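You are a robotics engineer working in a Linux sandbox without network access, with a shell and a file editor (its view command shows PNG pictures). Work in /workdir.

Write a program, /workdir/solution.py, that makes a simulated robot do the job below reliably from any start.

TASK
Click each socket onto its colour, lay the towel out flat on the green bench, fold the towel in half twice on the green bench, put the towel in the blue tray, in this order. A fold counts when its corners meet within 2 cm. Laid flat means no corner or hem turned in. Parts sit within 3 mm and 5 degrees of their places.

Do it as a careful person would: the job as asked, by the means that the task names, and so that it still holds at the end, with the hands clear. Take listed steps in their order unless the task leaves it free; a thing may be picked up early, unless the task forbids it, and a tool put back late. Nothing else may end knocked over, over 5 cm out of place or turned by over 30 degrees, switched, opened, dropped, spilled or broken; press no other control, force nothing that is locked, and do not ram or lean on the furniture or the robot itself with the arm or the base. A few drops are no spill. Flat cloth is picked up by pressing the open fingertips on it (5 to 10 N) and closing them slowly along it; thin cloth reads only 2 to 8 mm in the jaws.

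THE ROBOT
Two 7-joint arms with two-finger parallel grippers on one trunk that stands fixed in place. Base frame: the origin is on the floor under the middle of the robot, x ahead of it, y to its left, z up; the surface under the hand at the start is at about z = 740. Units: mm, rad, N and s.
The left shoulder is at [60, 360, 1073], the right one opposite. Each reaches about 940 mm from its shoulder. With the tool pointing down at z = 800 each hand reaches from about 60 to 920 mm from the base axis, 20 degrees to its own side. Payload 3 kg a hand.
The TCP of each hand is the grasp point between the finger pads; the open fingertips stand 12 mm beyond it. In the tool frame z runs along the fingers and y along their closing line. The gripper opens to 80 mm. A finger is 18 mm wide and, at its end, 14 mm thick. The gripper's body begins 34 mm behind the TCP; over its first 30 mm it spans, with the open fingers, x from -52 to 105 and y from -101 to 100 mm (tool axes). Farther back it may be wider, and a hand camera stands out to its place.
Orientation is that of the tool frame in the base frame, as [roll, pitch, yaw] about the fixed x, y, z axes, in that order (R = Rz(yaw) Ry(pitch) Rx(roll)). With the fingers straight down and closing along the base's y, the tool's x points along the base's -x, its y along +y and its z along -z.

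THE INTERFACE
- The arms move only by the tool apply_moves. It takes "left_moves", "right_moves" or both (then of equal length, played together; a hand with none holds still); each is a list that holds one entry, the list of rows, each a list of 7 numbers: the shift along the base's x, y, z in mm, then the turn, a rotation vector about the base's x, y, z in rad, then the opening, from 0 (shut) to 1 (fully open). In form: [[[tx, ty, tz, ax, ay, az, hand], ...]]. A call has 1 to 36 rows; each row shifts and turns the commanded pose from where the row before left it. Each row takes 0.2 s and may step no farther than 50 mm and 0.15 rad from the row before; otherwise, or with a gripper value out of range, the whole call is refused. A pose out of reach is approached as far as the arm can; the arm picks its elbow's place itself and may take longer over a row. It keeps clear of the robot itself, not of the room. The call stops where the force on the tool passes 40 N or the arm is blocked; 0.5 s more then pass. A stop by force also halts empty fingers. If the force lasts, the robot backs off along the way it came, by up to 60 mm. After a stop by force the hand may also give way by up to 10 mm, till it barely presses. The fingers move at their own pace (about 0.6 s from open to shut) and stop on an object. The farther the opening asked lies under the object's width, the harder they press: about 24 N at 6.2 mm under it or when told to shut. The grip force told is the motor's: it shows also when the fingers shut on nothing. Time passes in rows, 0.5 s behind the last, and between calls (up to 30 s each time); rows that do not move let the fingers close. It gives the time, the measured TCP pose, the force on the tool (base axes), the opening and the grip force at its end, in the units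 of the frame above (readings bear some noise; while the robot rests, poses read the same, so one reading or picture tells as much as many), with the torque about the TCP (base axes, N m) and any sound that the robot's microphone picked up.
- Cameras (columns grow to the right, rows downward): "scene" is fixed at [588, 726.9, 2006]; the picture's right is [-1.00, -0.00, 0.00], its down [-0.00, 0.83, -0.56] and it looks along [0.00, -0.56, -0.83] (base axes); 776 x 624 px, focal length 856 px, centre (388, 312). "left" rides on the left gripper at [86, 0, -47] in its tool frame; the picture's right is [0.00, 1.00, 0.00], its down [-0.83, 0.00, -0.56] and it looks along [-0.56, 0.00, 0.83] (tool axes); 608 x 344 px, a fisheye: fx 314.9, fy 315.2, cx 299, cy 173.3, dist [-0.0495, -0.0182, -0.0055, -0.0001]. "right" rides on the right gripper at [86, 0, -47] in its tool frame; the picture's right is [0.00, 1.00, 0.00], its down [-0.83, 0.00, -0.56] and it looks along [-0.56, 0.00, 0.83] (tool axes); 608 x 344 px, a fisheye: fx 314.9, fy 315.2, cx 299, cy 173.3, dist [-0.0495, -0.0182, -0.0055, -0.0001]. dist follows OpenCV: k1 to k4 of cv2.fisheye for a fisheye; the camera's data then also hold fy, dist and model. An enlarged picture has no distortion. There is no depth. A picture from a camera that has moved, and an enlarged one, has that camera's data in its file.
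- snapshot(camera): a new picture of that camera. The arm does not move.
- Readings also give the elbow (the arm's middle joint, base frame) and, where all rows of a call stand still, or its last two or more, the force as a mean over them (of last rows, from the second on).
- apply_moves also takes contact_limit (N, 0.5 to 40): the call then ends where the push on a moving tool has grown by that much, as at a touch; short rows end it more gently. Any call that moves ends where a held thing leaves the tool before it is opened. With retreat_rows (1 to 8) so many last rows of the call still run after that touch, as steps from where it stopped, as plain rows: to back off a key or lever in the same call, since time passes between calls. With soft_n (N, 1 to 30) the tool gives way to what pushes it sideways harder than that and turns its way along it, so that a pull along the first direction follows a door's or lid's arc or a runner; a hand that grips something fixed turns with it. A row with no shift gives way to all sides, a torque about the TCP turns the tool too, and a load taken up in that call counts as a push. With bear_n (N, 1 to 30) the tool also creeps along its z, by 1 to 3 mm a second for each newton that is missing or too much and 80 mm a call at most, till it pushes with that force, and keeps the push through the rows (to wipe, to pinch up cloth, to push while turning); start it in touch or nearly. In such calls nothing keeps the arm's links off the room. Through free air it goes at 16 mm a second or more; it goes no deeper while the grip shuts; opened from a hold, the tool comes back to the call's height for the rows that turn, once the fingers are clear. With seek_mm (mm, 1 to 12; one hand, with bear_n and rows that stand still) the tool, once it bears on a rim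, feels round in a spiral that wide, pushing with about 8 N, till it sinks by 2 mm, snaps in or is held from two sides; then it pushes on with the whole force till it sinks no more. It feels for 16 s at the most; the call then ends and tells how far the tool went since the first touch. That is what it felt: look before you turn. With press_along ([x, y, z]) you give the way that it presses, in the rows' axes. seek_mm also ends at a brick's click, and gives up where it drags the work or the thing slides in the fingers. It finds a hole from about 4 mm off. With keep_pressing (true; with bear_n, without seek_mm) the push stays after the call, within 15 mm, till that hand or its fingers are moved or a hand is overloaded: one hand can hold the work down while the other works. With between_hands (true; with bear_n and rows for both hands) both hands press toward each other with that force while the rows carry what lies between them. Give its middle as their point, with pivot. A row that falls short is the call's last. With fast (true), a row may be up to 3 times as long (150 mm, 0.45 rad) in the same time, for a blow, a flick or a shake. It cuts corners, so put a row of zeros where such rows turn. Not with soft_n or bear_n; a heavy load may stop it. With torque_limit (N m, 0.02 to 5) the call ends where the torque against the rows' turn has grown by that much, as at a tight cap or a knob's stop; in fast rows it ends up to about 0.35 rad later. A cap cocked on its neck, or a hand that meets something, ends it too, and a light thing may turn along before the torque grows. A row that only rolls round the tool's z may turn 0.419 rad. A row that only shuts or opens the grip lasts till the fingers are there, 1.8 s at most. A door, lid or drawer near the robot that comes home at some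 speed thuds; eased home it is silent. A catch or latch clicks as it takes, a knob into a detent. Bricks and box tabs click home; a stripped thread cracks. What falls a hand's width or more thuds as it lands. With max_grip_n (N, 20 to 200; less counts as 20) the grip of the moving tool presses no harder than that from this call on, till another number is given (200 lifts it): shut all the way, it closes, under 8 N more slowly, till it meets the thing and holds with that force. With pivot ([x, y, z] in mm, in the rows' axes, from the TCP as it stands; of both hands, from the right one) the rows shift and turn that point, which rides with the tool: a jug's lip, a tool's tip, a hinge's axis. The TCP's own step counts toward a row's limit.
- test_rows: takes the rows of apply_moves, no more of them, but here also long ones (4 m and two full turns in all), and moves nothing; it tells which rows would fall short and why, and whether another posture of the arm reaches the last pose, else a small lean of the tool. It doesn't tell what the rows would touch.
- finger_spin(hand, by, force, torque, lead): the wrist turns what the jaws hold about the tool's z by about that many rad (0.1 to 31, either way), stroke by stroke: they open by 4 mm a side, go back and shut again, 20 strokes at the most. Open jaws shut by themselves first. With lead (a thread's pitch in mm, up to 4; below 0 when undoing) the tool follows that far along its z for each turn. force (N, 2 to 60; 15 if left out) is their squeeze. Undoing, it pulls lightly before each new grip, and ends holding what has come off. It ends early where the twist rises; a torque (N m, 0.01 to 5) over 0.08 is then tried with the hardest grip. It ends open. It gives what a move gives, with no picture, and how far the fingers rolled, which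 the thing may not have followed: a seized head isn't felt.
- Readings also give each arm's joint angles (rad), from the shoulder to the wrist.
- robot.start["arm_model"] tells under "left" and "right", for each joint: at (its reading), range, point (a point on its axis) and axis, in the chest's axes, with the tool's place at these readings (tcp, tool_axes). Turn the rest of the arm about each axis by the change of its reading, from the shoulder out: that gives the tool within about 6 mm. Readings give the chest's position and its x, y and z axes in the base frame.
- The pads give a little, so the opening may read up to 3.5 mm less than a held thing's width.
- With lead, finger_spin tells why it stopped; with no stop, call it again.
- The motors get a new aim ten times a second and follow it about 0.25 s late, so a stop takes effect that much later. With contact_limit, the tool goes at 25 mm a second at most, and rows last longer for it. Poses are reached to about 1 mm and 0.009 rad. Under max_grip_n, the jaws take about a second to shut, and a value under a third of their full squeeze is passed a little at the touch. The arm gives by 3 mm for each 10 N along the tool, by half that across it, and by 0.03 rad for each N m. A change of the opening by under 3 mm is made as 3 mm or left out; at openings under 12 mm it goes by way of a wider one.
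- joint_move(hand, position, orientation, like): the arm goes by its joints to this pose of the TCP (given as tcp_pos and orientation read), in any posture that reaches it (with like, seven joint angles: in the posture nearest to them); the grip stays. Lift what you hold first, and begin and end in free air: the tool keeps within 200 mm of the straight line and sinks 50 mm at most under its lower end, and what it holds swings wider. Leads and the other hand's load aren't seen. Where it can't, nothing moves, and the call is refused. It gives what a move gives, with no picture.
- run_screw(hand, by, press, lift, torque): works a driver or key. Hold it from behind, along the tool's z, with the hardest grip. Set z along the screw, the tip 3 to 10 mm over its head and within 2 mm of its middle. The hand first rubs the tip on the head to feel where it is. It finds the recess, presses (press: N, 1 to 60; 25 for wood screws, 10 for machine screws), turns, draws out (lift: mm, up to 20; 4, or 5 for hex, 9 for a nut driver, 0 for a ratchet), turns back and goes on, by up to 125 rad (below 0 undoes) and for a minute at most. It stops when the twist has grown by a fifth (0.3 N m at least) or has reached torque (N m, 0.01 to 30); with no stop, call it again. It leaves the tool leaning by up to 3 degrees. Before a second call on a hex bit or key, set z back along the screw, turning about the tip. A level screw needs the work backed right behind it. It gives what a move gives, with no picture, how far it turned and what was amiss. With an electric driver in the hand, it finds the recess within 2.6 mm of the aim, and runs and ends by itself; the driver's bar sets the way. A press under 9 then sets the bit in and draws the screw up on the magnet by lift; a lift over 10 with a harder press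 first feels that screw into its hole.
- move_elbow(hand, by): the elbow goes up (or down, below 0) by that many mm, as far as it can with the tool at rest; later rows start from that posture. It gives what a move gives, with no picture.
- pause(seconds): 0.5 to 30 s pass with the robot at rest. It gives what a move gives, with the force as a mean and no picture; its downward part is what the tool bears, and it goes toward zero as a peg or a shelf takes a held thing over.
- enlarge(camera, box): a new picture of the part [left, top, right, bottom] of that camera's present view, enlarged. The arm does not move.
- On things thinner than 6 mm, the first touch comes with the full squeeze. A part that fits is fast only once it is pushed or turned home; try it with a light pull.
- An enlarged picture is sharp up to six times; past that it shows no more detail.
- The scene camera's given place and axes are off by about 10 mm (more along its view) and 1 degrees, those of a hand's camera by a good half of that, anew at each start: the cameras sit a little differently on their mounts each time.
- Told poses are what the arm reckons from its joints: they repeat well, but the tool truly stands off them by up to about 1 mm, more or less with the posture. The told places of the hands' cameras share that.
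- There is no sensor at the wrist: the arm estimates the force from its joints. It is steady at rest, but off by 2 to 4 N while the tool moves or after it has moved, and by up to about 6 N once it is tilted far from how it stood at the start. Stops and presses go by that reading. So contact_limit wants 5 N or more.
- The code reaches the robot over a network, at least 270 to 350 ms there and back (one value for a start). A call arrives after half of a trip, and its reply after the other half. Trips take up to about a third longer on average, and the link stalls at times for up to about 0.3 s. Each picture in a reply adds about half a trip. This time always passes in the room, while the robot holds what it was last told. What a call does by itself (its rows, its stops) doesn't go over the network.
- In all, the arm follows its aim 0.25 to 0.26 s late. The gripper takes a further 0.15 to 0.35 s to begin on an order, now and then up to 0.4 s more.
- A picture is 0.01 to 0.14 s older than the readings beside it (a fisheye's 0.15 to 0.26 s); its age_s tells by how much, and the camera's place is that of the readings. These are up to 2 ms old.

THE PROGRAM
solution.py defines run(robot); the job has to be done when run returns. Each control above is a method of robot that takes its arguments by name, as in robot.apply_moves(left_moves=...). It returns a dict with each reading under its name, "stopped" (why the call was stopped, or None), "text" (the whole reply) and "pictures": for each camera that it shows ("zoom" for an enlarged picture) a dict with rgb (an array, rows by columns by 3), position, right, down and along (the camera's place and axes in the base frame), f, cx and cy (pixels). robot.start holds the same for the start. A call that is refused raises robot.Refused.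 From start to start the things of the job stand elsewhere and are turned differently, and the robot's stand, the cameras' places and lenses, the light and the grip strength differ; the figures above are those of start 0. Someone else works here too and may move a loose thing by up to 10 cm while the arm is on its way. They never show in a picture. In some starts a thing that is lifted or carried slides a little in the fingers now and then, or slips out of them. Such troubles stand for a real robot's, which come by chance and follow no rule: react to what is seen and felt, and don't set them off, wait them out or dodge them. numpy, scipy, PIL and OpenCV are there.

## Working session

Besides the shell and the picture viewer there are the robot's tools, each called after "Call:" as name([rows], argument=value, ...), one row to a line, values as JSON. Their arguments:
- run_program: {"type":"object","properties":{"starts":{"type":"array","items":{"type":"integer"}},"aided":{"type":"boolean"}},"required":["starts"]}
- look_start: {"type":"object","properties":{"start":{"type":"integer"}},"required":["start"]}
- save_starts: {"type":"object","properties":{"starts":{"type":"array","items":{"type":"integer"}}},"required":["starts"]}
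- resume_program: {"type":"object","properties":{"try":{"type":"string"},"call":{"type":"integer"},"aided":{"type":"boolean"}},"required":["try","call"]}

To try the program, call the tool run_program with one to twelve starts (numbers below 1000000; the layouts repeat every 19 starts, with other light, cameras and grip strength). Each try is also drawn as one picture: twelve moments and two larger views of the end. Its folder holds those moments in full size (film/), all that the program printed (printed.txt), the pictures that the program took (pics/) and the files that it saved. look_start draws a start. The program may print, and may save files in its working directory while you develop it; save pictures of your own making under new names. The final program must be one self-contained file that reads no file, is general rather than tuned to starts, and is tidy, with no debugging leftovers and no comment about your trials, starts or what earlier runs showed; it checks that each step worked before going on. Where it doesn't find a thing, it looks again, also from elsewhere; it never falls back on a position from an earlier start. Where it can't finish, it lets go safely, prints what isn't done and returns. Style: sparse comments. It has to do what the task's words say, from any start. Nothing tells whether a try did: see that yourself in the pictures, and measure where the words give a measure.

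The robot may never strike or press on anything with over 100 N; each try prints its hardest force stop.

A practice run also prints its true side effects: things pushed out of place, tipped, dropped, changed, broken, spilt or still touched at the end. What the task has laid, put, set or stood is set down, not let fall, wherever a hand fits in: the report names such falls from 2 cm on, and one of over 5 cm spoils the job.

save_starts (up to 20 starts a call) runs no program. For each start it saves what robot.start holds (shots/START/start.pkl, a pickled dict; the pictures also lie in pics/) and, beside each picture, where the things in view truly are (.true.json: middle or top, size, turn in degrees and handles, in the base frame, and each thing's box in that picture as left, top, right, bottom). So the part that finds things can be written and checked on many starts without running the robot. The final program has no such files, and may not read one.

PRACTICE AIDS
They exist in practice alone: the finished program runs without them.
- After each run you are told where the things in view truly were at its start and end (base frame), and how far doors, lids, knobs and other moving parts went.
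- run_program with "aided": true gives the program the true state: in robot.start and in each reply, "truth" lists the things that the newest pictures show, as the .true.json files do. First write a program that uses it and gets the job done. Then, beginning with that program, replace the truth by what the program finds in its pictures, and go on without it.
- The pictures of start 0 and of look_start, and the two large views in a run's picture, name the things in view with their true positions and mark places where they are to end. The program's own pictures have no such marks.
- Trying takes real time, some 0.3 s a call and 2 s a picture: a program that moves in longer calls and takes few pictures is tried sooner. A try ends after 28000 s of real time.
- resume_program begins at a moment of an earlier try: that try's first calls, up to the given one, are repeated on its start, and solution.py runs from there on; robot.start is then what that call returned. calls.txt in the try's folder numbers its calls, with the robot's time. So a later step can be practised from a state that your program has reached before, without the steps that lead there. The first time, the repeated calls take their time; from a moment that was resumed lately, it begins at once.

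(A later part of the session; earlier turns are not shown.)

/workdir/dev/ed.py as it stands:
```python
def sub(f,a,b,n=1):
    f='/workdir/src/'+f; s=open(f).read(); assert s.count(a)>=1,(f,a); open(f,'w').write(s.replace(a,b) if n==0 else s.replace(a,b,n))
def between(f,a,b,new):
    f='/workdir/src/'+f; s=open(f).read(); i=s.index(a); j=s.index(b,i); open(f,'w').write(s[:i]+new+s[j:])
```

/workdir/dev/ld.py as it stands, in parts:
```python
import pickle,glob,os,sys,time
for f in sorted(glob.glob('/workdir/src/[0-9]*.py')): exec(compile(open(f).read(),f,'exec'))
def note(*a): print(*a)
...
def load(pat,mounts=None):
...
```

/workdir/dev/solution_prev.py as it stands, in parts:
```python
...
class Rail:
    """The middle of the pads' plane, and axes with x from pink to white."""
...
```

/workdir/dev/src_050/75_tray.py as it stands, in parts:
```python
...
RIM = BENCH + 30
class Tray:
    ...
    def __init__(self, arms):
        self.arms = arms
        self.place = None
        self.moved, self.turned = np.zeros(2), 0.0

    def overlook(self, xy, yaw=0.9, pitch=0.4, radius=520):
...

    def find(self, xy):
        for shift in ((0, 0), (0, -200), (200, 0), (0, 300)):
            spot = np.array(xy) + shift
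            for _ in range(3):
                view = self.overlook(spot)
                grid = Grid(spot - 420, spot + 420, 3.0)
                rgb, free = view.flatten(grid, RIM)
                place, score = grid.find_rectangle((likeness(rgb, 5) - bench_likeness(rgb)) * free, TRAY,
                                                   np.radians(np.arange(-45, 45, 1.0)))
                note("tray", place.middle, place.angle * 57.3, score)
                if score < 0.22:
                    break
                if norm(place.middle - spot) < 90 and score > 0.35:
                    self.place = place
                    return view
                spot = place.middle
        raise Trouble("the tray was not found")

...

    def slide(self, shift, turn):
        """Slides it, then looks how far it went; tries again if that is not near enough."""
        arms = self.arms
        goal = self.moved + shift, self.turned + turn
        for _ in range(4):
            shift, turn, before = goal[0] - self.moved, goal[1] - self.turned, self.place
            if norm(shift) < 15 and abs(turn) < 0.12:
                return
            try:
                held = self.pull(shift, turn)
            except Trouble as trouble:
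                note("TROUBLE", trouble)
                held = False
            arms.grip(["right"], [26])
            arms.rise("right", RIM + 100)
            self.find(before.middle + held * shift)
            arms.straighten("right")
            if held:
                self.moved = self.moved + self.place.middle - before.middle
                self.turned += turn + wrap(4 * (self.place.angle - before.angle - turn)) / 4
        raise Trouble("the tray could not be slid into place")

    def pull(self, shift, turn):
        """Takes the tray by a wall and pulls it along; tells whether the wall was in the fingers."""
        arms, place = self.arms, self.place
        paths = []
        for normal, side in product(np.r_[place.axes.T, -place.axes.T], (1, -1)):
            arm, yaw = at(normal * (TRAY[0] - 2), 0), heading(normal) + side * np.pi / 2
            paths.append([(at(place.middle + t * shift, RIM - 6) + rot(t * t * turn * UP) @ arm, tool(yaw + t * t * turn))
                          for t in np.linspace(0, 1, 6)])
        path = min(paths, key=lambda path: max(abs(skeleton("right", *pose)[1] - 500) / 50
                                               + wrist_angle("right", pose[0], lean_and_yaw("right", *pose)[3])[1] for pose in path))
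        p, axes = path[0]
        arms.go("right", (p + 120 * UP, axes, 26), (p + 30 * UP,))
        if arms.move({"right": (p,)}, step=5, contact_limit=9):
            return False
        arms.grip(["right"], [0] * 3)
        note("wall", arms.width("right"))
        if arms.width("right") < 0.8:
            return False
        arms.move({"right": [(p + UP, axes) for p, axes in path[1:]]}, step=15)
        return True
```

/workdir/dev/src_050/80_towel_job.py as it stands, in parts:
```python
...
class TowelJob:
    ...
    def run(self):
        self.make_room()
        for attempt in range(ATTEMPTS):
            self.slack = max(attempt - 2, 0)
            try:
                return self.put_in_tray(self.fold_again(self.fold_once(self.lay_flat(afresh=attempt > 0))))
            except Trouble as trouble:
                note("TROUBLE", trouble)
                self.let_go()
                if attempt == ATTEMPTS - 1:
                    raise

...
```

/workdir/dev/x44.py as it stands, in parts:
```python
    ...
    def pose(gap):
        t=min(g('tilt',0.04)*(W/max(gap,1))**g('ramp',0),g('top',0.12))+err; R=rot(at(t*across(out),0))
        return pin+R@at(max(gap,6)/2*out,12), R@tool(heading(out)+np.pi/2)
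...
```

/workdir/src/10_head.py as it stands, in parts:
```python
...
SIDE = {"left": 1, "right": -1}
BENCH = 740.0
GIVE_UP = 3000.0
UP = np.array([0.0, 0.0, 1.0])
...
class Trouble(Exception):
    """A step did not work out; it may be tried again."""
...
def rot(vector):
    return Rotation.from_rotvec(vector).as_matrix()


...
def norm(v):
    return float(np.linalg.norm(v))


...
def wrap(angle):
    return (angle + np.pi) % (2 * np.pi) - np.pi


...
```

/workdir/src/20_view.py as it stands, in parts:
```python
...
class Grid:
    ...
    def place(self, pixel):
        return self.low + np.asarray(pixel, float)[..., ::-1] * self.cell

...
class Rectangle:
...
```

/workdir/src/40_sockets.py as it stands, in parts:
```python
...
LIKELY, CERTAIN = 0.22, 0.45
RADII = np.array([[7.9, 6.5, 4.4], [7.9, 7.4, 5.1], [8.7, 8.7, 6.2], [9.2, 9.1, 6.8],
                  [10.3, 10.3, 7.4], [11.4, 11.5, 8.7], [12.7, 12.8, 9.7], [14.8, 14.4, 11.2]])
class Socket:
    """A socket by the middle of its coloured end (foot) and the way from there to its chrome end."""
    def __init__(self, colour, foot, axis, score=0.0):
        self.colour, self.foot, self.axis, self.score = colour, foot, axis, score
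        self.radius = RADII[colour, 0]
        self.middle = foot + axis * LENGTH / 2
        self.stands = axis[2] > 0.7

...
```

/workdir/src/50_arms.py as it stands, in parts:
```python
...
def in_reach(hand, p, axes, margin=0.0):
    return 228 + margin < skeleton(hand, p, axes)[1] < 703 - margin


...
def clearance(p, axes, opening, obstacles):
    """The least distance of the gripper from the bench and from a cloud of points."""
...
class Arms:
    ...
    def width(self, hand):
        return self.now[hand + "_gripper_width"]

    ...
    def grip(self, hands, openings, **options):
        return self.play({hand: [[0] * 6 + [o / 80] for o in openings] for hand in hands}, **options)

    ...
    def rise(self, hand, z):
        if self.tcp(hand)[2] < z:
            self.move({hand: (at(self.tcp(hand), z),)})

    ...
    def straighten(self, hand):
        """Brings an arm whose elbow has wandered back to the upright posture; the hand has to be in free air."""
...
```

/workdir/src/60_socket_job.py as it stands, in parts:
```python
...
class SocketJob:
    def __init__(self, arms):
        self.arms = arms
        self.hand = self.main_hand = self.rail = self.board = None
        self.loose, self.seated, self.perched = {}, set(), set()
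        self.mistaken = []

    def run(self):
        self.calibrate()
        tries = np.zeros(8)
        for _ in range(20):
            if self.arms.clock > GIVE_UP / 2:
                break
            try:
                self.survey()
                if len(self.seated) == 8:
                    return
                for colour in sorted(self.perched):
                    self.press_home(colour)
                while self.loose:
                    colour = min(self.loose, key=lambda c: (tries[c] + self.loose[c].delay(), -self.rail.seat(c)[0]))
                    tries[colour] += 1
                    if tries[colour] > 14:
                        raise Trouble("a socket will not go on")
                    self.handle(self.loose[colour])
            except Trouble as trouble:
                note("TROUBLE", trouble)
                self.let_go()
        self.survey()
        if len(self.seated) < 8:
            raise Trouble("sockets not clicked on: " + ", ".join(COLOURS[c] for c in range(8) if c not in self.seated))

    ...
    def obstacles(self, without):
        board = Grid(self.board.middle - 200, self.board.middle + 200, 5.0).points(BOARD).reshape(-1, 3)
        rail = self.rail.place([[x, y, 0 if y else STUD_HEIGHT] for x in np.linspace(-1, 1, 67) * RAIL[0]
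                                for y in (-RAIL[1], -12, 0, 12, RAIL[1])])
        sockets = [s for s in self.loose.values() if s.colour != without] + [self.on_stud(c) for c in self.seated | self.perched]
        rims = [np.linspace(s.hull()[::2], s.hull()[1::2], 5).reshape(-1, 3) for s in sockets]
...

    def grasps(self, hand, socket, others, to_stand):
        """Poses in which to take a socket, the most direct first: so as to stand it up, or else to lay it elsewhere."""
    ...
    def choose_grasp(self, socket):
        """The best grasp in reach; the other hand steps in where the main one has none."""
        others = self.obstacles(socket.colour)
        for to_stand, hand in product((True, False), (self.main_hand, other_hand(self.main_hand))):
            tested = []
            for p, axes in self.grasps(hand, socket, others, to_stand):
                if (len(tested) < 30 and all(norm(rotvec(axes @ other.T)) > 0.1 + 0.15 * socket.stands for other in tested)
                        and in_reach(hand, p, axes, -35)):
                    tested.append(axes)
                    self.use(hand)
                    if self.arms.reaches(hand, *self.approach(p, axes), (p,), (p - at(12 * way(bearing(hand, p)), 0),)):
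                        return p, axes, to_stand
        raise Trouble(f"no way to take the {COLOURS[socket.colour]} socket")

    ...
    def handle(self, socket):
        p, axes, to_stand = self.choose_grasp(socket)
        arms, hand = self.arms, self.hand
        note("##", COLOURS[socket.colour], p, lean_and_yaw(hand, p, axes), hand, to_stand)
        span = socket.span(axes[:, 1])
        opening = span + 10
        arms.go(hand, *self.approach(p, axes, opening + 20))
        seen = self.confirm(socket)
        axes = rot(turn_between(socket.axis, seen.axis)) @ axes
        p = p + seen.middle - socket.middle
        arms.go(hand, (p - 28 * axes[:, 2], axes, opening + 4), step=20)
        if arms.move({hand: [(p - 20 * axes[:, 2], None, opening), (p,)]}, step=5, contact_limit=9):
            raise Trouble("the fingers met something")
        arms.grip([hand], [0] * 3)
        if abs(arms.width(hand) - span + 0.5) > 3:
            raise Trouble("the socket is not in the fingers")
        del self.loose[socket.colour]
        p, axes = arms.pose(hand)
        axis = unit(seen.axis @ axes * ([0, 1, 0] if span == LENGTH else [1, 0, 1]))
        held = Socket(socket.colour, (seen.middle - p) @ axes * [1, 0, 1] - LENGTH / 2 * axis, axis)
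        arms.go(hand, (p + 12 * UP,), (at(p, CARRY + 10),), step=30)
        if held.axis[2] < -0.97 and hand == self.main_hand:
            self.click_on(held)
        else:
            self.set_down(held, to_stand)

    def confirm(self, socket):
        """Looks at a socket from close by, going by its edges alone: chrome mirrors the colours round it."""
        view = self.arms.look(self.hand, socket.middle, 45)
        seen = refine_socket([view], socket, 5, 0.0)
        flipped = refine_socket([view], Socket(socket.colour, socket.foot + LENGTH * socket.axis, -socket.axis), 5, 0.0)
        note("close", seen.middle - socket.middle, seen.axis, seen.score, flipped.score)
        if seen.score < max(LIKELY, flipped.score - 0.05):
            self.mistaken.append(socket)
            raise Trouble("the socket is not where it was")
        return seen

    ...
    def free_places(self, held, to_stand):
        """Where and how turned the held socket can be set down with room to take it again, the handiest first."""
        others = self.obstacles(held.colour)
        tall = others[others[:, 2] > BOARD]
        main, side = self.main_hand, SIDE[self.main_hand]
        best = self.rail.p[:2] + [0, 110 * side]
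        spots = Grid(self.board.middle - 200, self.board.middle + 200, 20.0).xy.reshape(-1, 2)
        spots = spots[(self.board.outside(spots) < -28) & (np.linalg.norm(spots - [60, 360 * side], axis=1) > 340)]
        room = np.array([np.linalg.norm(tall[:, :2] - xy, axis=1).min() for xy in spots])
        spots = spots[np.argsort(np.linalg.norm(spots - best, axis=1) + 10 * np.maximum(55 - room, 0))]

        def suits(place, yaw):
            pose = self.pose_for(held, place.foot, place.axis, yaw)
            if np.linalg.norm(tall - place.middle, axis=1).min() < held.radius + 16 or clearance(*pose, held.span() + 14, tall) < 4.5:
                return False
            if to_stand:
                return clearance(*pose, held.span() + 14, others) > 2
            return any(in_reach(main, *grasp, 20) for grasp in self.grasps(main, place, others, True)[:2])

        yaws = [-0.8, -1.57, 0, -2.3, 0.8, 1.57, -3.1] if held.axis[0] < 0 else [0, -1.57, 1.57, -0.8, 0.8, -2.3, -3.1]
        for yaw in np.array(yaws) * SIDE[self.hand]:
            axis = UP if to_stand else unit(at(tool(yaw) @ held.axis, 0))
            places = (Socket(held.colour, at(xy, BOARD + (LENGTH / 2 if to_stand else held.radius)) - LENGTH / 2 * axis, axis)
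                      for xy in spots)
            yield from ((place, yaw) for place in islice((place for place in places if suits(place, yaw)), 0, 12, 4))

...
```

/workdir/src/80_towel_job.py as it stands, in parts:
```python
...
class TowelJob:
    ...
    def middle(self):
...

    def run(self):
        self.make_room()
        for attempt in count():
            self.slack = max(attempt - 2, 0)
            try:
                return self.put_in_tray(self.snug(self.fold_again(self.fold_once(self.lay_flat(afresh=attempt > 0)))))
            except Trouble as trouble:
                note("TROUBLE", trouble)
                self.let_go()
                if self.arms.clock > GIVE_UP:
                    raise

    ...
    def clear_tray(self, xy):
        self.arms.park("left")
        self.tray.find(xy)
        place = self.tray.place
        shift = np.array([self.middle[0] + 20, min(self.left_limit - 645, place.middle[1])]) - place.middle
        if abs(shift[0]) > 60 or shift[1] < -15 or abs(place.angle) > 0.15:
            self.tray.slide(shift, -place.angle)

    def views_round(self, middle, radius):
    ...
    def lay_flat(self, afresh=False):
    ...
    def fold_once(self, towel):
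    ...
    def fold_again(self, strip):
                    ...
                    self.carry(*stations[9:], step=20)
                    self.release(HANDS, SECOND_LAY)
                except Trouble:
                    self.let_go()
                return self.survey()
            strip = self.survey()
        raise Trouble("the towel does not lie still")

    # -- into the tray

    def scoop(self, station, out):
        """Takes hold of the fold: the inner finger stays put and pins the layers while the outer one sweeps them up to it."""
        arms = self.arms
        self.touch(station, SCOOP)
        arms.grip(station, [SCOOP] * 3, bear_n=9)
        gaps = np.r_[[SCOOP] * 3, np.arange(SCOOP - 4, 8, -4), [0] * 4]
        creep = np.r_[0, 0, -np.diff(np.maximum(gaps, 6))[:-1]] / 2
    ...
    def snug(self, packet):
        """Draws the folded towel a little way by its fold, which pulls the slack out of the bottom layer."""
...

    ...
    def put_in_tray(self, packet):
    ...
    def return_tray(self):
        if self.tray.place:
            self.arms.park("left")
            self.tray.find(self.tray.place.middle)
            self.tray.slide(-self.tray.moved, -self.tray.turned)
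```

```bash
cd /workdir; cp -r src src_bak_ctx13; cat > dev/e13.py <<'E'
exec(open('/workdir/dev/ed.py').read())
new=open('src/80_towel_job.py').read(); old=open('src_bak_ctx12/80_towel_job.py').read()
k='    # -- into the tray'
open('src/80_towel_job.py','w').write(new[:new.index(k)]+old[old.index(k):])
f='80_towel_job.py'
sub(f,'self.put_in_tray(self.snug(self.fold_again(self.fold_once(self.lay_flat(afresh=attempt > 0)))))','self.put_in_tray(self.fold_again(self.fold_once(self.lay_flat(afresh=attempt > 0))))')
sub(f,'''        shift = np.array([self.middle[0] + 20, min(self.left_limit - 645, place.middle[1])]) - place.middle
        if abs(shift[0]) > 60 or shift[1] < -15 or abs(place.angle) > 0.15:
            self.tray.slide(shift, -place.angle)
''','''        goal = np.array([self.middle[0] + 20, min(self.left_limit - 645, place.middle[1])])
        if abs(goal[0] - place.middle[0]) > 60 or goal[1] < place.middle[1] - 15 or abs(place.angle) > 0.15:
            self.tray.slide(goal, self.tray.turned - place.angle)
''')
sub(f,'self.tray.slide(-self.tray.moved, -self.tray.turned)','self.tray.slide(self.tray.home, 0.0)')
f='75_tray.py'
sub(f,'''        self.place = None
        self.moved, self.turned = np.zeros(2), 0.0
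''','''        self.place = self.home = None
        self.turned = 0.0
''')
sub(f,'''    def find(self, xy):
''','''    def find(self, xy, turn=0.0):
        """Looks for it near a place; being square, it is taken to have turned about as much as expected."""
''')
sub(f,'''                    self.place = place
                    return view
''','''                    if self.place:
                        self.turned += turn + wrap(4 * (place.angle - self.place.angle - turn)) / 4
                    else:
                        self.home = place.middle
                    self.place = place
                    return
''')
between(f,'    def slide(self, shift, turn):','    def pull(','''    def slide(self, middle, turned):
        """Slides it to a place and a turn from how it first stood; tries again if it does not come near enough."""
        arms = self.arms
        for _ in range(5):
            shift, turn = middle - self.place.middle, turned - self.turned
            if norm(shift) < 15 and abs(turn) < 0.12:
                return
            try:
                held = self.pull(shift, turn)
            except Trouble as trouble:
                note("TROUBLE", trouble)
                held = False
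            arms.grip(["right"], [26])
            arms.rise("right", RIM + 100)
            self.find(self.place.middle + held * shift, held * turn)
            arms.straighten("right")
        raise Trouble("the tray could not be slid into place")

''')
f='60_socket_job.py'
sub(f,'''        if abs(arms.width(hand) - span + 0.5) > 3:
''','''        if not span - 3.5 - socket.taper < arms.width(hand) < span + 2.5:
''')
sub(f,'''            raise Trouble("the fingers met something")
''','''            p, axes = arms.pose(hand)
            self.bumps = self.bumps[-4:] + [p + axes @ [0, side * (opening / 2 + 7), 12] for side in (1, -1)]
            raise Trouble("the fingers met something")
''')
sub(f,'''        self.mistaken = []
''','''        self.mistaken, self.bumps = [], []
''')
sub(f,'''        others = self.obstacles(socket.colour)
        for to_stand''','''        others = np.vstack([self.obstacles(socket.colour), *self.bumps])
        for to_stand''')
sub(f,'''        raise Trouble(f"no way to take''','''        self.bumps = []
        raise Trouble(f"no way to take''')
sub(f,'if seen.score < max(LIKELY, flipped.score - 0.05):','if seen.score < max(LIKELY - 0.06, flipped.score - 0.05):')
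sub(f,'        def suits(place, yaw):','        def suits(place, yaw, spare):')
sub(f,'''            return any(in_reach(main, *grasp, 20) for grasp in self.grasps(main, place, others, True)[:2])
''','''            return any(in_reach(main, *grasp, 20) and clearance(*grasp, 2 * held.radius + 10, tall) > spare
                       for grasp in self.grasps(main, place, others, True)[:2])
''')
sub(f,'''        for yaw in np.array(yaws) * SIDE[self.hand]:
''','''        for spare, yaw in product((7, 0), np.array(yaws) * SIDE[self.hand]):
''')
sub(f,'if suits(place, yaw))','if suits(place, yaw, spare))')
sub(f,'if self.arms.clock > GIVE_UP / 2:','if self.arms.clock > SOCKET_TIME:')
sub('10_head.py','GIVE_UP = 3000.0','SOCKET_TIME, GIVE_UP = 1100.0, 1900.0')
sub('40_sockets.py','''        self.radius = RADII[colour, 0]
''','''        self.radius, self.taper = RADII[colour, 0], 2 * max(RADII[colour, 0] - RADII[colour, 1], 0)
''')
E
python3 dev/e13.py; grep -n 'tray.find\|\.moved\|\.find(' src/*.py; grep -n 'class Rectangle' -A22 src/20_view.py; grep -n 'def find_rectangle' -A16 src/20_view.py
cat > dev/q3.py <<'E'
exec(open('/workdir/dev/ld.py').read())
J=SocketJob(None); J.hand=J.main_hand='left'
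J.rail=Rail(np.array([567.1,266,766.]),rot([0,0,np.radians(2)])); J.board=Rectangle(np.array([565.2,323.4]),np.radians(1.5),np.array([170.,90]))
for c in (0,3,7):
  J.seated=set(range(8))-{c}
  for sx in (1,-1):
    held=Socket(c,np.array([-16.*sx,0,8]),np.array([sx*1.,0,0]))
    t=time.time(); g=J.free_places(held,False); pl,yaw=next(g); print(c,sx,pl.foot,pl.axis,yaw,round(time.time()-t,2))
  held=Socket(c,np.array([0,0,22]),np.array([0,0,-1.])); t=time.time(); pl,yaw=next(J.free_places(held,True)); print(c,pl.foot,yaw,round(time.time()-t,2))
E
python3 dev/q3.py
```

```text
src/30_rail.py:70:        rails = [rail.moved(np.array(change, float)) for change in changes]
src/30_rail.py:132:        moved = rail.moved(x)
src/30_rail.py:149:    return rail.moved(x), misfits(x)[0]
src/75_tray.py:66:            self.find(self.place.middle + held * shift, held * turn)
src/80_towel_job.py:88:        self.tray.find(xy)
src/80_towel_job.py:557:            tray.find(tray.place.middle)
src/80_towel_job.py:617:            self.tray.find(self.tray.place.middle)
149:class Rectangle:
150-    def __init__(self, middle, angle, half):
151-        self.middle, self.angle, self.half = np.array(middle, float), angle, np.array(half, float)
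152-        self.axes = np.column_stack([way(angle), across(way(angle))])
153-
154-    def outline(self, margin=0.0):
155-        return self.middle + SQUARE * (self.half + margin) @ self.axes.T
156-
157-    def rim(self, z):
158-        corners = self.outline()
159-        return np.array([at(xy, z) for xy in np.linspace(corners, np.roll(corners, 1, 0), 50).reshape(-1, 2)])
160-
161-    def outside(self, xy):
162-        """How far points lie outside; negative within."""
163-        return (np.abs((np.asarray(xy)[..., :2] - self.middle) @ self.axes) - self.half).max(-1)
164-
165-
166-def bench_likeness(rgb):
167-    hue, sat, val = hue_sat_val(rgb)
168-    return ramp(np.abs(hue - 128), 55, 42) * ramp(sat, 0.12, 0.2) * ramp(val, 0.04, 0.08)
169-
170-
135:    def find_rectangle(self, evidence, half, headings):
136-        """The middle and heading of the rectangle with the most evidence in it and the least round it."""
137-        reach = int(np.hypot(*half) / self.cell + 8)
138-        around = Grid([-reach * self.cell] * 2, [(reach + 0.5) * self.cell] * 2, self.cell)
139-        best = (-np.inf, None, 0.0)
140-        for angle in headings:
141-            out = (np.abs(around.xy @ np.column_stack([way(angle), across(way(angle))])) - half).max(2)
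142-            kernel = np.clip(-out / self.cell, -1, 1) * (out < 15) * np.where(out > -15, 1, 0.2)
143-            score = cv2.filter2D(np.float32(evidence), -1, np.float32(kernel / np.abs(kernel).sum()), borderType=0)
144-            if score.max() > best[0]:
145-                best = (score.max(), self.xy[np.unravel_index(score.argmax(), self.shape)], angle)
146-        return Rectangle(best[1], best[2], half), best[0]
147-
148-
149-class Rectangle:
150-    def __init__(self, middle, angle, half):
151-        self.middle, self.angle, self.half = np.array(middle, float), angle, np.array(half, float)
0 1 [581.2 383.4 759.9] [-1.  0.  0.] 0.0 0.02
0 -1 [489.2 383.4 759.9] [1. 0. 0.] 0.0 0.67
0 [565.2 383.4 752. ] 0.0 0.01
3 1 [581.2 383.4 761.2] [-1.  0.  0.] 0.0 0.01
3 -1 [489.2 383.4 761.2] [1. 0. 0.] 0.0 0.84
3 [565.2 383.4 752. ] 0.0 0.01
7 1 [581.2 383.4 766.8] [-1.  0.  0.] 0.0 0.01
7 -1 [489.2 383.4 766.8] [1. 0. 0.] 0.0 0.81
7 [565.2 383.4 752. ] 0.0 0.01
```

```bash
cd /workdir; grep -h '^## .*True$' runs/0[5-9]*/log.txt runs/100*/log.txt | grep -v '\[-\?0.0,-\?0.0,-\?0.0' | awk '{print $4, $3, $2}' | sort | uniq | awk -F'[][,]' '{printf "%s %s yaw %s | %s %s\n",$2,$3,$5,$7,$8}' | sort -k4 -n | awk '($1*$1+$2*$2)>0.5' | uniq | head -70
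```

```text
-0.09 -0.87 yaw -3.24 | 431.8 163.4
0.75 -0.0 yaw -1.57 | 548.7 371.3
0.75 -0.0 yaw -1.57 | 549.4 372.1
0.7 0.27 yaw -1.21 | 475.1 181.3
0.55 0.51 yaw -0.83 | 549.7 376.4
0.55 0.51 yaw -0.82 | 495.1 281.1
0.55 0.51 yaw -0.82 | 495.5 280.7
0.55 0.51 yaw -0.82 | 497.2 281.7
0.55 0.51 yaw -0.82 | 550.3 376.5
0.55 0.51 yaw -0.82 | 551.2 376.8
0.55 0.51 yaw -0.82 | 551.3 377.0
0.53 0.53 yaw -0.79 | 495.6 281.5
0.53 0.53 yaw -0.79 | 496.9 281.2
0.53 0.53 yaw -0.79 | 508.8 370.4
0.53 0.53 yaw -0.79 | 513.0 375.8
0.53 0.53 yaw -0.79 | 514.7 374.1
0.51 0.55 yaw -0.76 | 510.3 379.3
-0.87 -0.06 yaw 1.64 | 298.2 307.4
-0.87 -0.06 yaw 1.64 | 299.0 308.2
-0.87 -0.09 yaw 1.67 | 296.8 304.8
-0.87 -0.09 yaw 1.67 | 297.6 305.4
-0.86 -0.11 yaw 1.7 | 314.2 305.8
```

```bash
cd /workdir; python3 - <<'E'
import pickle,glob
f=sorted(glob.glob('shots/*/start.pkl'))[0]
s=pickle.load(open(f,'rb'))
m=s['arm_model']['left']
print(type(m), m if not isinstance(m,dict) else {k:(v if k!='joints' else [(j['at'],j['range']) for j in v]) for k,v in m.items()})
E
grep -h 'joint 6 at' runs/0[5-9]*/log.txt runs/100*/log.txt | cut -c1-200 | head -12
```

```text
<class 'dict'> {'at': [0.06632, -0.30142, 0.08604, 2.57942, 0.03281, 0.86272, 0.12671], 'range': [[-2.86234, 2.86234], [-1.72788, 1.72788], [-2.86234, 2.86234], [0.10472, 3.03687], [-2.86234, 2.86234], [-0.57596, 3.12414], [-3.64774, 2.07694]], 'point': [[60.0, 360.0, 0.0], [60.0, 360.0, 0.0], [-33.6, 366.2, 301.8], [44.2, 353.9, 326.2], [386.5, 307.6, 139.1], [386.5, 307.6, 139.1], [473.8, 296.5, 32.1]], 'axis': [[0.0, 0.0, -1.0], [0.0663, 0.9978, 0.0], [0.2962, -0.0197, -0.9549], [0.1479, 0.9887, 0.0255], [-0.7536, 0.096, 0.6503], [0.1268, 0.9919, 0.0005], [-0.0001, -0.0005, 1.0]], 'slides': [False, False, False, False, False, False, False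], 'tcp': [473.8, 296.5, -67.9], 'tool_axes': [[-1.0, 0.0005, -0.0001], [0.0005, 1.0, 0.0005], [0.0001, 0.0005, -1.0]]}
  #215 t=358 6 {'contact_limit': 9} (l [493.6,178.6,775.7] (-1 0 -1) 26.90 0)   | left hand out of reach, approached as far as the arm can: row 6 (row 6: joint 6 at its end (1 is at the shoulder); sho
  #242 t=378 1  (l [480.9,195.7,800.1] (0 2 0) 30.80 0)   | left hand out of reach, approached as far as the arm can: row 1 (row 1: joint 6 at its end (1 is at the shoulder); short by 7.0 mm and 0.0 r
  #244 t=381 6 {'contact_limit': 9} (l [484.5,194.9,794.1] (0 2 1) 26.90 0)   | left hand out of reach, approached as far as the arm can: row 1 (row 1: joint 6 at its end (1 is at the shoulder); short
  #314 t=532 1  (l [475.8,190.1,799.1] (-2 0 0) 31.00 0)   | left hand out of reach, approached as far as the arm can: row 1 (row 1: joint 6 at its end (1 is at the shoulder); short by 9.0 mm and 0.0 
  #316 t=535 6 {'contact_limit': 9} (l [480.9,190.7,793.8] (-2 0 0) 27.00 0)   | left hand out of reach, approached as far as the arm can: row 1 (row 1: joint 6 at its end (1 is at the shoulder); shor
```

```bash
cd /workdir; cat > dev/fin.py <<'E'
import re,glob,ast
t=''.join(open(f).read() for f in sorted(glob.glob('/workdir/src/[0-9]*.py')))
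t=''.join(l for l in t.splitlines(True) if not re.match(r' *note\(',l))
lines=t.split('\n')
for n in ast.walk(ast.parse(t)):
    if isinstance(n,ast.ExceptHandler) and n.name and not any(isinstance(m,ast.Name) and m.id==n.name for m in ast.walk(n)):
        lines[n.lineno-1]=lines[n.lineno-1].replace(' as '+n.name,'')
t='\n'.join(lines)
t=re.sub(r'\n*(\n# -{20,})',r'\n\n\1',t)
t=re.sub(r'\n{4,}','\n\n\n',t)
open('/workdir/solution.py','w').write(t.rstrip('\n')+'\n')
tree=ast.parse(t)
words=re.findall(r'[A-Za-z_]\w*',t)
from collections import Counter
c=Counter(words)
for n in ast.walk(tree):
    if isinstance(n,(ast.FunctionDef,ast.ClassDef)) and c[n.name]<2 and not n.name.startswith('__'): print('unused def',n.name)
    if isinstance(n,ast.Name) and isinstance(n.ctx,ast.Store) and c[n.id]<2: print('unused name',n.id,n.lineno)
    if isinstance(n,ast.Attribute) and isinstance(n.ctx,ast.Store) and c[n.attr]<2: print('unused attr',n.attr,n.lineno)
    if isinstance(n,ast.FunctionDef):
        st={m.id for m in ast.walk(n) if isinstance(m,ast.Name) and isinstance(m.ctx,ast.Store)}|{a.arg for a in n.args.args}
        ld={m.id for m in ast.walk(n) if isinstance(m,ast.Name) and isinstance(m.ctx,ast.Load)}
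        if st-ld-{'_','self'}: print('unused local',n.name,st-ld-{'_','self'})
import builtins
defined={n.id for n in ast.walk(tree) if isinstance(n,ast.Name) and isinstance(n.ctx,ast.Store)}|{n.name for n in ast.walk(tree) if isinstance(n,(ast.FunctionDef,ast.ClassDef))}|{n.arg for n in ast.walk(tree) if isinstance(n,ast.arg)}|{(n.asname or n.name) for n in ast.walk(tree) if isinstance(n,(ast.alias,))}|{n.name for n in ast.walk(tree) if isinstance(n,ast.ExceptHandler)}
print('undefined',{n.id for n in ast.walk(tree) if isinstance(n,ast.Name)}-defined-set(dir(builtins)))
print('imports unused',[n.asname or n.name for n in ast.walk(tree) if isinstance(n,ast.alias) and c[n.asname or n.name]<2])
print(len(t.splitlines()),'lines; longest',max(map(len,t.splitlines())))
E
python3 dev/fin.py; cat src/20_view.py; sed -n 45,170p src/30_rail.py; cat src/70_cloth.py
```

```text
unused def wait
unused local find_board {'score'}
undefined set()
imports unused []
2091 lines; longest 143
# ---------------------------------------------------------------- pictures

COLOURS = ("pink", "red", "orange", "yellow", "green", "blue", "purple", "white")
HUES = ((349, 24, 0.18, 0.72), (3, 12, 0.55, 9), (24, 12, 0.58, 9), (48, 14, 0.55, 9),
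        (122, 30, 0.42, 9), (218, 24, 0.35, 9), (272, 32, 0.2, 9))


def ramp(x, low, high):
    return np.clip((x - low) / (high - low), 0, 1)


def hue_sat_val(rgb):
    hsv = cv2.cvtColor(np.asarray(rgb, np.float32).reshape(-1, 1, 3) / 255, cv2.COLOR_RGB2HSV)
    return np.moveaxis(hsv.reshape(np.shape(rgb)), -1, 0)


def likeness(rgb, colour):
    """How well pixels match one of COLOURS, from 0 to 1."""
    hue, sat, val = hue_sat_val(rgb)
    if COLOURS[colour] == "white":
        return ramp(sat, 0.3, 0.2) * ramp(val, 0.15, 0.3)
    middle, spread, palest, deepest = HUES[colour]
    off = np.abs((hue - middle + 180) % 360 - 180)
    if COLOURS[colour] == "pink":  # warm light brings it close to red, but it stays paler
        deepest = deepest - 0.22 * ramp((hue + 180) % 360 - 180, -9, -3)
    return (ramp(off, spread, spread / 2) * ramp(sat, palest - 0.06, palest + 0.06)
            * ramp(sat, deepest + 0.06, deepest - 0.06) * ramp(val, 0.05, 0.1))


def blur(image, sigma):
    return cv2.GaussianBlur(np.asarray(image, np.float32), (0, 0), sigma)


def disc(radius):
    return cv2.getStructuringElement(cv2.MORPH_ELLIPSE, (2 * int(radius) + 1,) * 2)


def lattice(reach, step):
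    line = np.arange(-reach, reach + step / 2, step)
    return np.stack(np.meshgrid(line, line, [0.0]), -1).reshape(-1, 3)


def camera_pose(picture):
    return np.array(picture["position"], float), np.column_stack([picture["right"], picture["down"], picture["along"]])


class View:
    """A picture without distortion; mount is the camera's error as a shift and a turn in its own axes."""

    def __init__(self, picture, camera, mount):
        self.camera = camera
        self.img = blur(picture["rgb"], 0.8)
        self.told = camera_pose(picture)
        self.f = picture["f"]
        self.centre = np.array([picture["cx"], picture["cy"]]) - 0.5
        self.free = np.ones(self.img.shape[:2], np.float32)
        self.fields = {}
        self.set_mount(mount)

    def set_mount(self, mount):
        p, axes = self.told
        self.p, self.axes = p + axes @ mount[:3], axes @ rot(mount[3:])

    def project(self, points):
        q = (np.asarray(points, float) - self.p) @ self.axes
        return self.centre + self.f * q[..., :2] / np.maximum(q[..., 2:], 1e-3)

    def scale(self, point):
        """Pixels per mm at a point."""
        return self.f / max((point - self.p) @ self.axes[:, 2], 20.0)

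    def hide(self, points):
        """Leaves out the part of the picture that a convex thing covers."""
        uv = np.clip(self.project(points), -9999, 9999).astype(np.int32)
        cv2.fillConvexPoly(self.free, cv2.convexHull(uv), 0)

    def sample(self, uv, image=None):
        image = self.img if image is None else image
        flat = np.clip(uv.reshape(-1, 2), -9, 9999).astype(np.float32)
        grid = np.resize(flat, (-(-len(flat) // 1024), 1024, 2))
        out = cv2.remap(image, grid, None, cv2.INTER_LINEAR)
        return out.reshape((-1,) + image.shape[2:])[:len(flat)].reshape(uv.shape[:-1] + image.shape[2:])

    def sees(self, points):
        return self.sample(self.project(points), self.free)

    def flatten(self, grid, z):
        """The picture laid onto a level plane, and where that plane is in view."""
        uv = self.project(grid.points(z))
        return self.sample(uv), self.sample(uv, self.free)

    def edge_field(self, sigma):
        """The way of the edges at each pixel (as a doubled angle), whatever their contrast."""
        sigma = max(round(2 * sigma) / 2, 0.5)
        if sigma not in self.fields:
            self.fields[sigma] = blur(edge_ways(blur(self.img, 0.3 + sigma / 3)), sigma) * self.free[..., None]
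        return self.fields[sigma]


def edge_ways(image):
    gx, gy = (cv2.Sobel(image, cv2.CV_32F, *d, scale=0.125) for d in ((1, 0), (0, 1)))
    xx, yy, xy = (gx * gx).sum(2), (gy * gy).sum(2), (gx * gy).sum(2)
    return np.dstack([xx - yy, 2 * xy]) / (xx + yy + 12)[..., None]


class Grid:
    """A map of a rectangle of the bench: rows run along x, columns along y."""

    def __init__(self, low, high, cell):
        self.low, self.cell = np.array(low[:2], float), cell
        self.xy = np.stack(np.meshgrid(*(np.arange(a, b, cell) for a, b in zip(low[:2], high[:2])), indexing="ij"), -1)
        self.shape = self.xy.shape[:2]

    def points(self, z):
        return np.dstack([self.xy, np.full(self.shape, z)])

    def pixel(self, xy):
        return ((np.asarray(xy)[..., :2] - self.low) / self.cell)[..., ::-1]

    def place(self, pixel):
        return self.low + np.asarray(pixel, float)[..., ::-1] * self.cell

    def paint(self, outline):
        mask = np.zeros(self.shape, np.uint8)
        cv2.fillPoly(mask, [np.round(self.pixel(outline)).astype(np.int32)], 1)
        return mask > 0

    def peaks(self, score, count, apart):
        score, found = score.copy(), []
        while len(found) < count and score.max() > 0:
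            found.append(self.xy[np.unravel_index(score.argmax(), self.shape)])
            score[np.linalg.norm(self.xy - found[-1], axis=2) < apart] = 0
        return found

    def find_rectangle(self, evidence, half, headings):
        """The middle and heading of the rectangle with the most evidence in it and the least round it."""
        reach = int(np.hypot(*half) / self.cell + 8)
        around = Grid([-reach * self.cell] * 2, [(reach + 0.5) * self.cell] * 2, self.cell)
        best = (-np.inf, None, 0.0)
        for angle in headings:
            out = (np.abs(around.xy @ np.column_stack([way(angle), across(way(angle))])) - half).max(2)
            kernel = np.clip(-out / self.cell, -1, 1) * (out < 15) * np.where(out > -15, 1, 0.2)
            score = cv2.filter2D(np.float32(evidence), -1, np.float32(kernel / np.abs(kernel).sum()), borderType=0)
            if score.max() > best[0]:
                best = (score.max(), self.xy[np.unravel_index(score.argmax(), self.shape)], angle)
        return Rectangle(best[1], best[2], half), best[0]


class Rectangle:
    def __init__(self, middle, angle, half):
        self.middle, self.angle, self.half = np.array(middle, float), angle, np.array(half, float)
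        self.axes = np.column_stack([way(angle), across(way(angle))])

    def outline(self, margin=0.0):
        return self.middle + SQUARE * (self.half + margin) @ self.axes.T

    def rim(self, z):
        corners = self.outline()
        return np.array([at(xy, z) for xy in np.linspace(corners, np.roll(corners, 1, 0), 50).reshape(-1, 2)])

    def outside(self, xy):
        """How far points lie outside; negative within."""
        return (np.abs((np.asarray(xy)[..., :2] - self.middle) @ self.axes) - self.half).max(-1)


def bench_likeness(rgb):
    hue, sat, val = hue_sat_val(rgb)
    return ramp(np.abs(hue - 128), 55, 42) * ramp(sat, 0.12, 0.2) * ramp(val, 0.04, 0.08)


        score = sum(cv2.warpAffine(m, np.c_[np.eye(2), -s * way(angle)[::-1] / grid.cell], grid.shape[::-1])
                    for m, s in zip(maps, STUDS))
        if score.max() > best[0]:
            best = (score.max(), grid.xy[np.unravel_index(score.argmax(), grid.shape)], angle)
    return Rail(at(best[1], PAD_LEVEL), rot([0, 0, best[2]])), best[0]


def rail_match(views, rails):
    """How well rails match the pictures, from 0 to 1: coloured pads on a black ground."""
    pads = [[s + x, y, 0] for s in STUDS for x, y in SQUARE * (PAD - 2.5)]
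    ground = [[s + x, y, 0] for s in STUDS for x, y in np.r_[SQUARE * (PAD + [2.5, -4]), SQUARE * (PAD + [-4, 2.5])]]
    points = np.array([rail.p for rail in rails])[:, None] + np.array(pads + ground) @ np.array([rail.axes.T for rail in rails])
    total = weight = 0
    for view in views:
        uv = view.project(points)
        rgb, free = view.sample(uv), view.sample(uv, view.free)
        like = np.concatenate([likeness(rgb[:, 4 * c:4 * c + 4], c) * ramp(rgb[:, 4 * c:4 * c + 4].max(2), 30, 130 if c == 7 else 45)
                               for c in range(8)] + [ramp(rgb[:, 32:].max(2), 75, 45)], 1)
        total, weight = total + like * free, weight + free
    return np.sqrt(total[:, :32].sum(1) / (weight[:, :32].sum(1) + 1) * total[:, 32:].sum(1) / (weight[:, 32:].sum(1) + 1))


def match_rail(views, rail, reach, may_tilt):
    """The best match among rails shifted by up to reach; if they may tilt, they also turn, roll and sink."""
    def best(changes):
        rails = [rail.moved(np.array(change, float)) for change in changes]
        return rails[(rail_match(views, rails) - 0.001 * np.linalg.norm(np.array(changes)[:, :3], axis=1)).argmax()]

    for _ in range(3 if may_tilt else 1):
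        rail = best([[*shift, 0, 0, turn] for shift in lattice(reach, reach / 5)
                     for turn in (np.arange(-3, 4) * reach / 800 if may_tilt else [0])])
        if may_tilt:
            level = turn_between(rail.up, UP)
            tilts = [np.zeros(3)] + [level + roll * rail.axes[:, 0] for roll in (0, 0.17, -0.17, 0.3, -0.3)]
            rail = best([[*(shift + z * UP), *tilt] for shift in lattice(2, 2) for z in (0, -3, 3, -7, -12, 12) for tilt in tilts])
        reach = max(reach / 2, 5)
    return rail


def pad_edges():
    """Points on the pads' edges, each with its outward normal."""
    sides = [(n * PAD + t * across(n) * PAD, n) for n in np.array([[1, 0], [0, 1], [-1, 0], [0, -1]])
             for t in np.linspace(-0.85, 0.85, 10)]
    return (np.array([[s + p[0], p[1], 0] for s in STUDS for p, _ in sides]),
            np.array([[n[0], n[1], 0.0] for _ in STUDS for _, n in sides]))


def match_pad_edges(view, rail, reach, alone):
    """Model points with the pixels and normals of the pad edges found within reach (mm) of them.

    An edge that faces the camera shows double, with the pad's side; a view that stands alone leaves it out.
    """
    local, outward = pad_edges()
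    points, outward = rail.place(local), outward @ rail.axes.T
    step = min(0.25, reach / 6)
    steps = np.arange(-reach - 3 * step, reach + 3.1 * step, step)
    along = np.cross(rail.up, outward)
    uv = view.project(points[:, None, None] + steps[:, None, None] * outward[:, None, None]
                      + np.array([-0.8, 0, 0.8])[:, None] * along[:, None, None])
    rgb = view.sample(uv).mean(2)
    vivid = 2 * rgb.max(2) - rgb.min(2)
    fall = blur(vivid[:, :-4] - vivid[:, 4:], 0.01) / step
    top = fall.max(1, keepdims=True)
    near = np.abs(np.arange(fall.shape[1]) - fall.argmax(1)[:, None]) <= 3
    weight = np.maximum(fall - 0.5 * top, 0) * near + 1e-9
    offset = (weight * steps[2:-2]).sum(1) / weight.sum(1)
    good = (top[:, 0] > 50) & (np.abs(offset) < reach) & (view.sample(uv, view.free).min((1, 2)) > 0.99)
    if alone:
        good &= (outward * unit(view.p - points)).sum(1) < 0.3
    found = points + offset[:, None] * outward
    pixel = view.project(found)
    tangent = unit(view.project(found + along) - pixel)
    return local[good], pixel[good], np.stack([-tangent[:, 1], tangent[:, 0]], 1)[good]


def match_pad_middles(view, rail):
    grid = Grid(rail.p - 200, rail.p + 200, 2.0)
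    seen, _ = spot_rail([view], grid, heading(rail.axes[:, 0]) + np.radians(np.arange(-4, 5)))
    local = np.array([[s, 0, 0] for s in STUDS if view.sees(seen.place([s, 0, 0])) > 0.9] * 2).reshape(-1, 3)
    return local, view.project(seen.place(local)), np.repeat(np.eye(2), len(local) // 2, 0)


def solve_rail(views, matches, rail, slack, prior, mounts=None):
    """Moves the rail, and the cameras' mounts if given, till the matched points fit; also gives the misfits in mm."""
    cameras = sorted({view.camera for view in views}) if mounts else []

    def misfits(x):
        moved = rail.moved(x)
        for view in views if mounts else ():
            view.set_mount(x[6 + 6 * cameras.index(view.camera):][:6])
        parts = [((view.project(moved.place(local)) - uv) * normal).sum(1) / view.scale(rail.p)
                 for view, (local, uv, normal) in zip(views, matches)]
        drift = np.r_[moved.p - prior[0].p, rotvec(moved.axes @ prior[0].axes.T)] / prior[1]
        loose = x[6:] / np.tile([6, 6, 6, 0.012, 0.012, 0.012], len(cameras))
        return np.concatenate(parts), np.r_[drift, loose]

    def cost(x):
        data, rest = misfits(x)
        return np.r_[np.sign(data) * np.sqrt(np.log1p((data / slack) ** 2)), rest]

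    x = np.concatenate([np.zeros(6)] + [mounts[c] for c in cameras])
    x = least_squares(cost, x, x_scale=np.tile([1, 1, 1, 0.005, 0.005, 0.005], len(x) // 6), max_nfev=15).x
    for k, camera in enumerate(cameras):
        mounts[camera] = x[6 + 6 * k:][:6]
    return rail.moved(x), misfits(x)[0]


def fit_rail(views, rail, spread, reaches, mounts=None):
    """The rail fitted to its pads' edges, and the number of edge points that agree with it."""
    prior = (rail, np.array(spread))
    if mounts:
        rail, _ = solve_rail(views, [match_pad_middles(v, rail) for v in views], rail, 2.0, prior, mounts)
    for reach in reaches:
        matches = [match_pad_edges(view, rail, reach, len(views) == 1) for view in views]
        rail, misfit = solve_rail(views, matches, rail, max(reach / 3, 0.4), prior, mounts)
    return rail, int((np.abs(misfit) < 0.5).sum())


# ---------------------------------------------------------------- seeing the towel

CLOTH = BENCH + 1.5
TOWEL = 372.0


def cloth_evidence(rgb):
    """Positive on the red towel, negative on the green bench and the blue tray."""
    r, g, b = np.moveaxis(rgb, -1, 0)
    red = np.clip((r - np.maximum(g, b)) / (r + g + 12) / 0.08, -1, 1)
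    return np.where(red > 0, red * ramp((g - b) / (np.abs(r - b) + 6), 0.45, 0.3), red)


def largest_part(mask):
    outlines = cv2.findContours(np.uint8(mask), cv2.RETR_EXTERNAL, cv2.CHAIN_APPROX_NONE)[0]
    return max(outlines, key=cv2.contourArea)[:, 0] if outlines else np.zeros((1, 2), np.int32)


def even_outline(points):
    """A closed outline, anticlockwise and smoothed, with a point to each mm."""
    points = gaussian_filter1d(points, 1.5, axis=0, mode="wrap")
    if cv2.contourArea(np.float32(points), True) < 0:
        points = points[::-1]
    points = np.r_[points, points[:1]]
    run = np.r_[0, np.cumsum(np.linalg.norm(np.diff(points, axis=0), axis=1))]
    return np.column_stack([np.interp(np.arange(0, run[-1] + 1e-9), run, points[:, k]) for k in (0, 1)])


class Tip:
    """A place where the towel sticks out; crisp is the chance that it is one of the towel's own corners."""

    def __init__(self, outline, k, crisp):
        self.outline, self.xy, self.crisp = np.roll(outline, -k, 0), outline[k], crisp

    def beside(self, run):
        """The outline's point so far anticlockwise from the tip, and the way out of the towel there."""
        return self.outline[run], -across(unit(self.outline[run + 14] - self.outline[run - 14]))


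class Towel:
    """The towel's footprint: what all views agree that it covers."""

    def __init__(self, views, middle, left_out=(), z=CLOTH, reach=400):
        self.grid = grid = Grid(middle - reach, middle + reach, 1.0)
        self.maps = [view.flatten(grid, z) for view in views]
        self.evidence = np.array([np.where(free > 0.9, cloth_evidence(rgb), 0) for rgb, free in self.maps])
        covered = (self.evidence > 0.5).any(0) & ~(self.evidence < 0).any(0)
        for outline in left_out:
            covered &= ~grid.paint(outline)
        self.outline = even_outline(grid.place(largest_part(cv2.morphologyEx(np.uint8(covered), cv2.MORPH_OPEN, disc(1)))))
        self.mask = grid.paint(self.outline)
        self.share = self.mask.sum() / TOWEL ** 2
        self.middle = grid.xy[self.mask].mean(0)
        if self.share > 0.05:
            self.fit_sides()
            self.measure_lift()

    def measure_lift(self):
        """How far the views differ: along the outline, little at a flat hem; at the corners, as a rough height in mm."""
        disputed = self.grid.xy[(self.evidence > 0.3).any(0) & (self.evidence < -0.3).any(0)]
        self.curls = (np.linalg.norm(self.corners[:, None] - disputed, axis=2) < 35).sum(1) / 40
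        along = unit(np.roll(self.outline, -4, 0) - np.roll(self.outline, 4, 0))
        beyond = self.outline[:, None] - across(along.T).T[:, None] * np.arange(0.5, 14)[:, None]
        column, row = np.moveaxis(np.clip(np.round(self.grid.pixel(beyond)).astype(int), 0, len(self.mask) - 1), -1, 0)
        self.lift = np.sort((self.evidence[:, row, column] > 0).sum(2), axis=0)[-2]

    def fit_sides(self):
        """Fits four straight sides; side k runs anticlockwise from corner k to the next."""
        middle, size, degrees = cv2.minAreaRect(np.float32(self.outline))
        rough = Rectangle(middle, np.radians(degrees), np.array(size) / 2).outline()
        ways = unit(np.roll(rough, -1, 0) - rough)
        self.nearest = np.array([(self.outline - c) @ across(w) for c, w in zip(rough, ways)]).argmin(0)
        lines = []
        for k in range(4):
            points = self.outline[self.nearest == k]
            points = points if len(points) > 20 else np.linspace(rough[k], rough[(k + 1) % 4], 9)
            vx, vy, x, y = cv2.fitLine(np.float32(points), cv2.DIST_L1, 0, 0.01, 0.01).ravel()
            along = np.array([vx, vy]) * np.sign(ways[k] @ [vx, vy])
            lines.append((-across(along), np.array([x, y])) if along @ ways[k] > 0.9 else (-across(ways[k]), rough[k]))
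        self.normals = np.array([normal for normal, _ in lines], float)
        offsets = np.array([normal @ point for normal, point in lines])
        self.corners = np.array([np.linalg.solve(self.normals[[k - 1, k]], offsets[[k - 1, k]]) for k in range(4)])
        self.lengths = np.linalg.norm(np.roll(self.corners, -1, 0) - self.corners, axis=1)
        self.gaps = np.linalg.norm(self.corners[:, None] - self.outline, axis=2).min(1)
        astray = np.abs(self.outline @ self.normals.T - offsets).min(1)
        astray *= (np.linalg.norm(self.outline[:, None] - self.corners, axis=2) > np.clip(1.6 * self.gaps + 10, 45, 110)).all(1)
        self.astray = np.array([astray[self.nearest == k].max(initial=0) for k in range(4)])

    def facing(self, direction):
        """The side that looks most nearly this way."""
        return int((self.normals @ direction).argmax())

    def on_side(self, k):
        """The outline's point at the middle of a side."""
        k %= 4
        aim = (self.corners[k] + self.corners[(k + 1) % 4]) / 2
        near = self.outline[np.argsort(np.linalg.norm(self.outline - aim, axis=1))[:25]]
        return aim + self.normals[k] * np.median((near - aim) @ self.normals[k])

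    def is_oblong(self, k, length, breadth, slack, gap):
        """Whether it is a clean rectangle whose side k has this length."""
        return (np.abs(np.roll(self.lengths, -k) - [length, breadth] * 2).max() < slack
                and max(self.gaps.max(), self.astray.max()) < gap)

    def corner_tip(self, k):
        return Tip(self.outline, int(np.linalg.norm(self.outline - self.corners[k % 4], axis=1).argmin()), 1.0)

    def tips(self):
        def angles(reach):
            ahead, behind = (np.roll(self.outline, n, 0) - self.outline for n in (-reach, reach))
            return (np.arctan2(behind[:, 1], behind[:, 0]) - np.arctan2(ahead[:, 1], ahead[:, 0])) % (2 * np.pi)

        close, angle, wide = angles(8), angles(22), angles(45)
        found = []
        for k in np.flatnonzero((angle == minimum_filter1d(angle, 41, mode="wrap")) & (angle < 2.6)):
            lift = max(self.lift.take(k + side * np.arange(6, 41), mode="wrap").mean() for side in (-1, 1))
            odds = 3.8 - 2.8 * max(close[k] - 1.9, 0) - 1.1 * abs(wide[k] - 1.6) - 1.6 * np.log1p(lift)
            found.append(Tip(self.outline, k, 1 / (1 + np.exp(-odds))))
        return found

    def still_at(self, view, xy):
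        """Whether a new picture shows the outline round a place as it was."""
        rgb, free = view.flatten(self.grid, CLOTH)
        seen = (free > 0.9) & (np.linalg.norm(self.grid.xy - xy, axis=2) < 50)
        evidence = cloth_evidence(rgb[seen])
        return np.where(self.mask[seen], evidence < -0.3, evidence > 0.3).sum() < 0.13 * seen.sum() + 50
```

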